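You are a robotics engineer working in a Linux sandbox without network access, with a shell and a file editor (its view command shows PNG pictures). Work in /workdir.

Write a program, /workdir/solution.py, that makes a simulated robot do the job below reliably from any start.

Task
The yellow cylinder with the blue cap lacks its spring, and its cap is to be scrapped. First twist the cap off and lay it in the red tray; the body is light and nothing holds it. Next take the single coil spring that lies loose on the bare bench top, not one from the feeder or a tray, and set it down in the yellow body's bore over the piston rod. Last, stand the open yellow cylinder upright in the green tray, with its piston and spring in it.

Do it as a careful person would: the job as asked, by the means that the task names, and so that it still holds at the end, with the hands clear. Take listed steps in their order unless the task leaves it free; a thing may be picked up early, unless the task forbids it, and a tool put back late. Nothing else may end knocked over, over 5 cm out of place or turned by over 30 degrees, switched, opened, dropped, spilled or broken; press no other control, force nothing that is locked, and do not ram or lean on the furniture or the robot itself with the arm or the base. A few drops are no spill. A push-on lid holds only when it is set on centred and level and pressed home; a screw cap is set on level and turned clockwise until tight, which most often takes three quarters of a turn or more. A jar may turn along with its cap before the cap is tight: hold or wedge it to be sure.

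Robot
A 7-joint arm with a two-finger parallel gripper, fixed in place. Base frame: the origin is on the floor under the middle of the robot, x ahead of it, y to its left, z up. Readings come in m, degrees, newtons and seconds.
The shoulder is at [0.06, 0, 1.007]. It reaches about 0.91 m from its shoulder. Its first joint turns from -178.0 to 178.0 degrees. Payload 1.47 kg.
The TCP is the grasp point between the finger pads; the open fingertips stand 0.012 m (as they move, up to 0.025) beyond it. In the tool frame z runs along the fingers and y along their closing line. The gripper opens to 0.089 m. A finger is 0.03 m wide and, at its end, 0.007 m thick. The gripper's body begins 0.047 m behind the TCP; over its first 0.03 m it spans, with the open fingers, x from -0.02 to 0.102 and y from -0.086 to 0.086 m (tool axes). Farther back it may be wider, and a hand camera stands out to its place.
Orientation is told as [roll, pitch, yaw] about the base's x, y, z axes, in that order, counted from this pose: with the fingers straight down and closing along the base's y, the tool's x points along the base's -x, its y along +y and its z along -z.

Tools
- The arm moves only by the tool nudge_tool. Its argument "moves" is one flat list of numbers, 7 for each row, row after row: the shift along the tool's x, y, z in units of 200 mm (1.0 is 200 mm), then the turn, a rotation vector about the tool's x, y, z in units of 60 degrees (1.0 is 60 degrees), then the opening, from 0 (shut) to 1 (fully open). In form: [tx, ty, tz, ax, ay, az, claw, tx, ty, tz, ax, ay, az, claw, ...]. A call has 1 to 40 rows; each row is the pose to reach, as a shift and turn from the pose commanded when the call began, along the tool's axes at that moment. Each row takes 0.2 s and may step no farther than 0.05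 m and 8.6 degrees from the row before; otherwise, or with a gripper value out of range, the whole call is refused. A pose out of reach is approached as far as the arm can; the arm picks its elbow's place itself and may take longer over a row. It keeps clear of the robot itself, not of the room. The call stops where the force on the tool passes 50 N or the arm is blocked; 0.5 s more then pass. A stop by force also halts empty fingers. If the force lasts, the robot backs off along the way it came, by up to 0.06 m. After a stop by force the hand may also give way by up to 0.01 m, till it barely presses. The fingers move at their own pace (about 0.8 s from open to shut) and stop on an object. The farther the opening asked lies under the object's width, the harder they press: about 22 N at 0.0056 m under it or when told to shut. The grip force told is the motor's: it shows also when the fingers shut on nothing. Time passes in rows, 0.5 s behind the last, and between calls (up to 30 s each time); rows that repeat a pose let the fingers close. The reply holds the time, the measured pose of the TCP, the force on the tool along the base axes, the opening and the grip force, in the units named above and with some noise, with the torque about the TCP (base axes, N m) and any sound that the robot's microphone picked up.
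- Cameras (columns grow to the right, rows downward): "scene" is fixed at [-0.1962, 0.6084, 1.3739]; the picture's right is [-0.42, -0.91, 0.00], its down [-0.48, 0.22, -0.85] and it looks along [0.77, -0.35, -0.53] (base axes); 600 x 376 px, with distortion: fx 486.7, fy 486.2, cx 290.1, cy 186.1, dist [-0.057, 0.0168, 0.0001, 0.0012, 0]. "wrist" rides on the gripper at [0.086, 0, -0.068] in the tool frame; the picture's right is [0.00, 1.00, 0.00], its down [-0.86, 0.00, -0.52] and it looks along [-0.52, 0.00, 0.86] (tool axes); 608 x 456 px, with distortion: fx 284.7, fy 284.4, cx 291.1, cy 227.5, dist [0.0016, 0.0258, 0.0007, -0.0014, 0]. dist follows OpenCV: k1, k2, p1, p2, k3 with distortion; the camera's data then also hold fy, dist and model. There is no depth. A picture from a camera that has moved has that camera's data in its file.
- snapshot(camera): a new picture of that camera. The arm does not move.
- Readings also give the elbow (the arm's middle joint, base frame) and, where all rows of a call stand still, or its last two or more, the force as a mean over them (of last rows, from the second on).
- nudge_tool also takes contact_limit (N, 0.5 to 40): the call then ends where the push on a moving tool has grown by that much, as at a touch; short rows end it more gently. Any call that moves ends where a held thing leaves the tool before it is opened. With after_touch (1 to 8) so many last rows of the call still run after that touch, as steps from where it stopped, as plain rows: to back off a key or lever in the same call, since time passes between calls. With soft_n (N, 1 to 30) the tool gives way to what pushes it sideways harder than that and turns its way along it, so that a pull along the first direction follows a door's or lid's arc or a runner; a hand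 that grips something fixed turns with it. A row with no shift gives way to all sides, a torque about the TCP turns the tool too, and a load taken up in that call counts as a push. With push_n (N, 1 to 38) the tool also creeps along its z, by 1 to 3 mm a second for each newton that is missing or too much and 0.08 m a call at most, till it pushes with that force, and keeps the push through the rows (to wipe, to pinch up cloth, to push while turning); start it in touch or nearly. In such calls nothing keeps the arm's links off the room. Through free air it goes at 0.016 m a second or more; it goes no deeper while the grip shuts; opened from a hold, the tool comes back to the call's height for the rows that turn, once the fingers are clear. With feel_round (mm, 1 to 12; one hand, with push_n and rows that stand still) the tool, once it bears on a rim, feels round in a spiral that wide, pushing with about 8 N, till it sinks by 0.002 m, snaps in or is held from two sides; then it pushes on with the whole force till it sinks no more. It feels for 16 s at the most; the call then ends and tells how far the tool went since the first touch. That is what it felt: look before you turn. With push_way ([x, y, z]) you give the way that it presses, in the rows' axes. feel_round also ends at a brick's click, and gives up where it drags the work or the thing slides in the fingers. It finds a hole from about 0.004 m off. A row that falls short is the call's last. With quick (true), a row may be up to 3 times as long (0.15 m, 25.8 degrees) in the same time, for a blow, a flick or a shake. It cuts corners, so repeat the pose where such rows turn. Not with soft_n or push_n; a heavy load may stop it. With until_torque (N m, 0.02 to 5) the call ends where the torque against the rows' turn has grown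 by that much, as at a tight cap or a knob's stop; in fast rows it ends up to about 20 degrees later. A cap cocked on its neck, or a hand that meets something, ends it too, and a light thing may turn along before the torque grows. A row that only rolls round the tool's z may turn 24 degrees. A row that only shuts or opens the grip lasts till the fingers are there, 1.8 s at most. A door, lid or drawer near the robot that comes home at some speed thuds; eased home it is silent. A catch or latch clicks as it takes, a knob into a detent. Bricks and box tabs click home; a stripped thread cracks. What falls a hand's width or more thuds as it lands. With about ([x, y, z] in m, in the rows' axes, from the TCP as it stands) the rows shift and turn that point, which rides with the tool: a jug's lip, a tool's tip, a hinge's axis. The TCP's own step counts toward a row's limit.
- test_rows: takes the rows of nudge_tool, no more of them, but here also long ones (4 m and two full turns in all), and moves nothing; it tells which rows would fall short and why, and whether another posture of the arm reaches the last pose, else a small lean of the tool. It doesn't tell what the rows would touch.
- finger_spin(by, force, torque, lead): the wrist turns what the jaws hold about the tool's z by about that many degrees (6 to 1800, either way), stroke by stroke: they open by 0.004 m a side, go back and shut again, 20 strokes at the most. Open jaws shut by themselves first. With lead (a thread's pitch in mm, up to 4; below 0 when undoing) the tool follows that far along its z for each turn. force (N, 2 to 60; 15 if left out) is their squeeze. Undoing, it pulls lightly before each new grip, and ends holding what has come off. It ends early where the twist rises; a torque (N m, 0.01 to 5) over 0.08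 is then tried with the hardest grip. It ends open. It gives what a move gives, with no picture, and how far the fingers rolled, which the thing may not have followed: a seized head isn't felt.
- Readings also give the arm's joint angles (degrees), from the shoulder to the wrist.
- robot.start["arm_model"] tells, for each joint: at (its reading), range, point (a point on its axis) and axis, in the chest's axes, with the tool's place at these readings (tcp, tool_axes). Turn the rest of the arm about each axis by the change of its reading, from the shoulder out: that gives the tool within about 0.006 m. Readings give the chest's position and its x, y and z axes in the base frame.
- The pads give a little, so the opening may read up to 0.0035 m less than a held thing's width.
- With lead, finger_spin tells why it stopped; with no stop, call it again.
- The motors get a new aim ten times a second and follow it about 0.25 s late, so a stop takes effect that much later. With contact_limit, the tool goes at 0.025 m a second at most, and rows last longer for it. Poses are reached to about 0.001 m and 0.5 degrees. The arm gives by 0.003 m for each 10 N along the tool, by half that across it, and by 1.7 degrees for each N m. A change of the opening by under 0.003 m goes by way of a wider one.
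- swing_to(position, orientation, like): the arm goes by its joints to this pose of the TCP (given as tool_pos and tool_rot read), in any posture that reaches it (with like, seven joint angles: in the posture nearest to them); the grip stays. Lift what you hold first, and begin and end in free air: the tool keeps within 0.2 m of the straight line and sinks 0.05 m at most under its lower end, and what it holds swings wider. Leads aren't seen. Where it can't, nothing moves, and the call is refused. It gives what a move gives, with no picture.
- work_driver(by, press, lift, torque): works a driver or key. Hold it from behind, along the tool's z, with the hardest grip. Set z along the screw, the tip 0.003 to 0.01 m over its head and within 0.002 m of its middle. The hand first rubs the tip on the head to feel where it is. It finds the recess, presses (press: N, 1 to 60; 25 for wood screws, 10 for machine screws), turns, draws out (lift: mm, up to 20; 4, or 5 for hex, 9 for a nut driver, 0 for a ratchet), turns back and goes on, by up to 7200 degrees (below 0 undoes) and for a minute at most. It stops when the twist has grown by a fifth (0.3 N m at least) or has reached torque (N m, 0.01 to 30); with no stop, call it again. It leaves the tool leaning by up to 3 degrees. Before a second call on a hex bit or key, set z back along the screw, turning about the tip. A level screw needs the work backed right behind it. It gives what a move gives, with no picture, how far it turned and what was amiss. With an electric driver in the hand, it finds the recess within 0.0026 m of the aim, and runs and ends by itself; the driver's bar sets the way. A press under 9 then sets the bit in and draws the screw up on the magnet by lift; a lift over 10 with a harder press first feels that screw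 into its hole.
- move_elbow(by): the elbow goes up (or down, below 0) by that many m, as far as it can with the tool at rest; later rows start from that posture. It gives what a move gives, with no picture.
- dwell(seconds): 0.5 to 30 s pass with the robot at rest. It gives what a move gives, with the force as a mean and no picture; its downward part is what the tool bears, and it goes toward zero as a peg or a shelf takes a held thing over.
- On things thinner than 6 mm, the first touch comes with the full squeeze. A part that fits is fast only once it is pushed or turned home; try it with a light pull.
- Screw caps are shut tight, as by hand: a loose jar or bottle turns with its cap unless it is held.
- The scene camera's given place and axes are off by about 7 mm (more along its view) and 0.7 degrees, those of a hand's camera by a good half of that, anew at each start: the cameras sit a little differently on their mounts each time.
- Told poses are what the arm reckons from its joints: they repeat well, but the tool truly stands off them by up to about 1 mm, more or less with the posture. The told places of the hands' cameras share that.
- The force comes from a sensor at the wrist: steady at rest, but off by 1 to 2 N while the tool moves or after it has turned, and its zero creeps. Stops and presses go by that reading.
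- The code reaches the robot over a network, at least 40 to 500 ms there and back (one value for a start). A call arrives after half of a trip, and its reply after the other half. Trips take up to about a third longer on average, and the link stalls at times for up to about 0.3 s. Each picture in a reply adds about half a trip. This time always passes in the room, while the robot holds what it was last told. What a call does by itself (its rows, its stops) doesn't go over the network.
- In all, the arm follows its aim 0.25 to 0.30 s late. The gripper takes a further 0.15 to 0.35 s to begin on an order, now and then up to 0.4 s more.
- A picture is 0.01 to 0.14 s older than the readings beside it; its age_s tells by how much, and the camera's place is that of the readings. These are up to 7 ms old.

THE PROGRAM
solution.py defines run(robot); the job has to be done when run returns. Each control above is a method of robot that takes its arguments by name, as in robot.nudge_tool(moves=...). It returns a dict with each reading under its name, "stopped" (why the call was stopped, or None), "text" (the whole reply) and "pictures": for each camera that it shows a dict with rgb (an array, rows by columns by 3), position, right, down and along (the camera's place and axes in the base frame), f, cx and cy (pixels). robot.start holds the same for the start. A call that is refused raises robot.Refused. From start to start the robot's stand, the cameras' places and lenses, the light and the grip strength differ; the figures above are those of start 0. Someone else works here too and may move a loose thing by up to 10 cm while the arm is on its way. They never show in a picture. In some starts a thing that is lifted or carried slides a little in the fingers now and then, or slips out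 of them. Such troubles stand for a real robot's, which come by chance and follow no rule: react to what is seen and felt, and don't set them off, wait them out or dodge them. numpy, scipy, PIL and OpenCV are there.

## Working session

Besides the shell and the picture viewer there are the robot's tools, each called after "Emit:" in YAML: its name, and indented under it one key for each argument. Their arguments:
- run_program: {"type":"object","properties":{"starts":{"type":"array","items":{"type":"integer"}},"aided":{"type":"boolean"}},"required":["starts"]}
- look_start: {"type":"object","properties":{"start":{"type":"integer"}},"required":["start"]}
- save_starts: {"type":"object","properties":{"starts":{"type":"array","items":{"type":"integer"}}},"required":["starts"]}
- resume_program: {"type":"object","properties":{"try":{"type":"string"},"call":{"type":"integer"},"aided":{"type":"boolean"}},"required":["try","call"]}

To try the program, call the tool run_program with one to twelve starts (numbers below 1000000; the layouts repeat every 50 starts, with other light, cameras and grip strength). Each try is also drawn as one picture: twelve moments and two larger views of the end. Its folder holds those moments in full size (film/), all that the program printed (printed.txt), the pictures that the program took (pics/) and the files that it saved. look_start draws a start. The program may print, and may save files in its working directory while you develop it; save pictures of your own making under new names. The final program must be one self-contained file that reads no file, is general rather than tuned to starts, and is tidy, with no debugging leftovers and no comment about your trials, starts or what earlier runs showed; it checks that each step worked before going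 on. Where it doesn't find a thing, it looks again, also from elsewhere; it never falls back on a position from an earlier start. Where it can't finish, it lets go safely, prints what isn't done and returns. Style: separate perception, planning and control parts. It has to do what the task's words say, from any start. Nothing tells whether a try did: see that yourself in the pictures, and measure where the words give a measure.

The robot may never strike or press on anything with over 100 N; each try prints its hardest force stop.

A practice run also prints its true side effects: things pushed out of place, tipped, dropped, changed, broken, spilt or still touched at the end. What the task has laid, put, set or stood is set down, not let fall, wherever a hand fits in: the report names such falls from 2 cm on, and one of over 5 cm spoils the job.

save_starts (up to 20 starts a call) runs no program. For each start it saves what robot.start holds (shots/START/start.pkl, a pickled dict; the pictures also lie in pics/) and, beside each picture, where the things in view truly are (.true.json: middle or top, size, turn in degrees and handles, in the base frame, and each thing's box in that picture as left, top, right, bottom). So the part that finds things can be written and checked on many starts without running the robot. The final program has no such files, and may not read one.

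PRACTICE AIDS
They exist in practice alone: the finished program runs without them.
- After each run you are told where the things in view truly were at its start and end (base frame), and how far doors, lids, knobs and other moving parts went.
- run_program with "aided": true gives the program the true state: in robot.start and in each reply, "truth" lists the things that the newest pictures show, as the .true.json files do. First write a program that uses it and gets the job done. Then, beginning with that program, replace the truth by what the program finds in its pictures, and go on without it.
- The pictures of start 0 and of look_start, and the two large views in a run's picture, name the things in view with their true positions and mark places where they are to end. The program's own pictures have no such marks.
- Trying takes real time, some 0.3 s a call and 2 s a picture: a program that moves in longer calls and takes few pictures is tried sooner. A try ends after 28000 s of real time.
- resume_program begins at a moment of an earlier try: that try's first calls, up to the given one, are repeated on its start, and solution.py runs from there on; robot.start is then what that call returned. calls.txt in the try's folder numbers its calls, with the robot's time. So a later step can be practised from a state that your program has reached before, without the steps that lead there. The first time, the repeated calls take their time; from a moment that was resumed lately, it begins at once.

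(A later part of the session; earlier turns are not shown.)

View /workdir/v/moved.png

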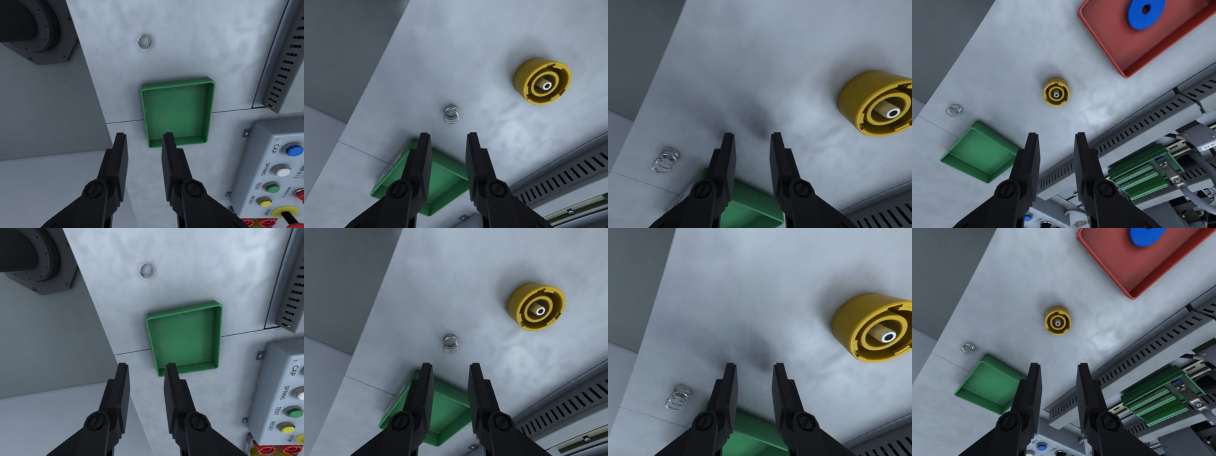

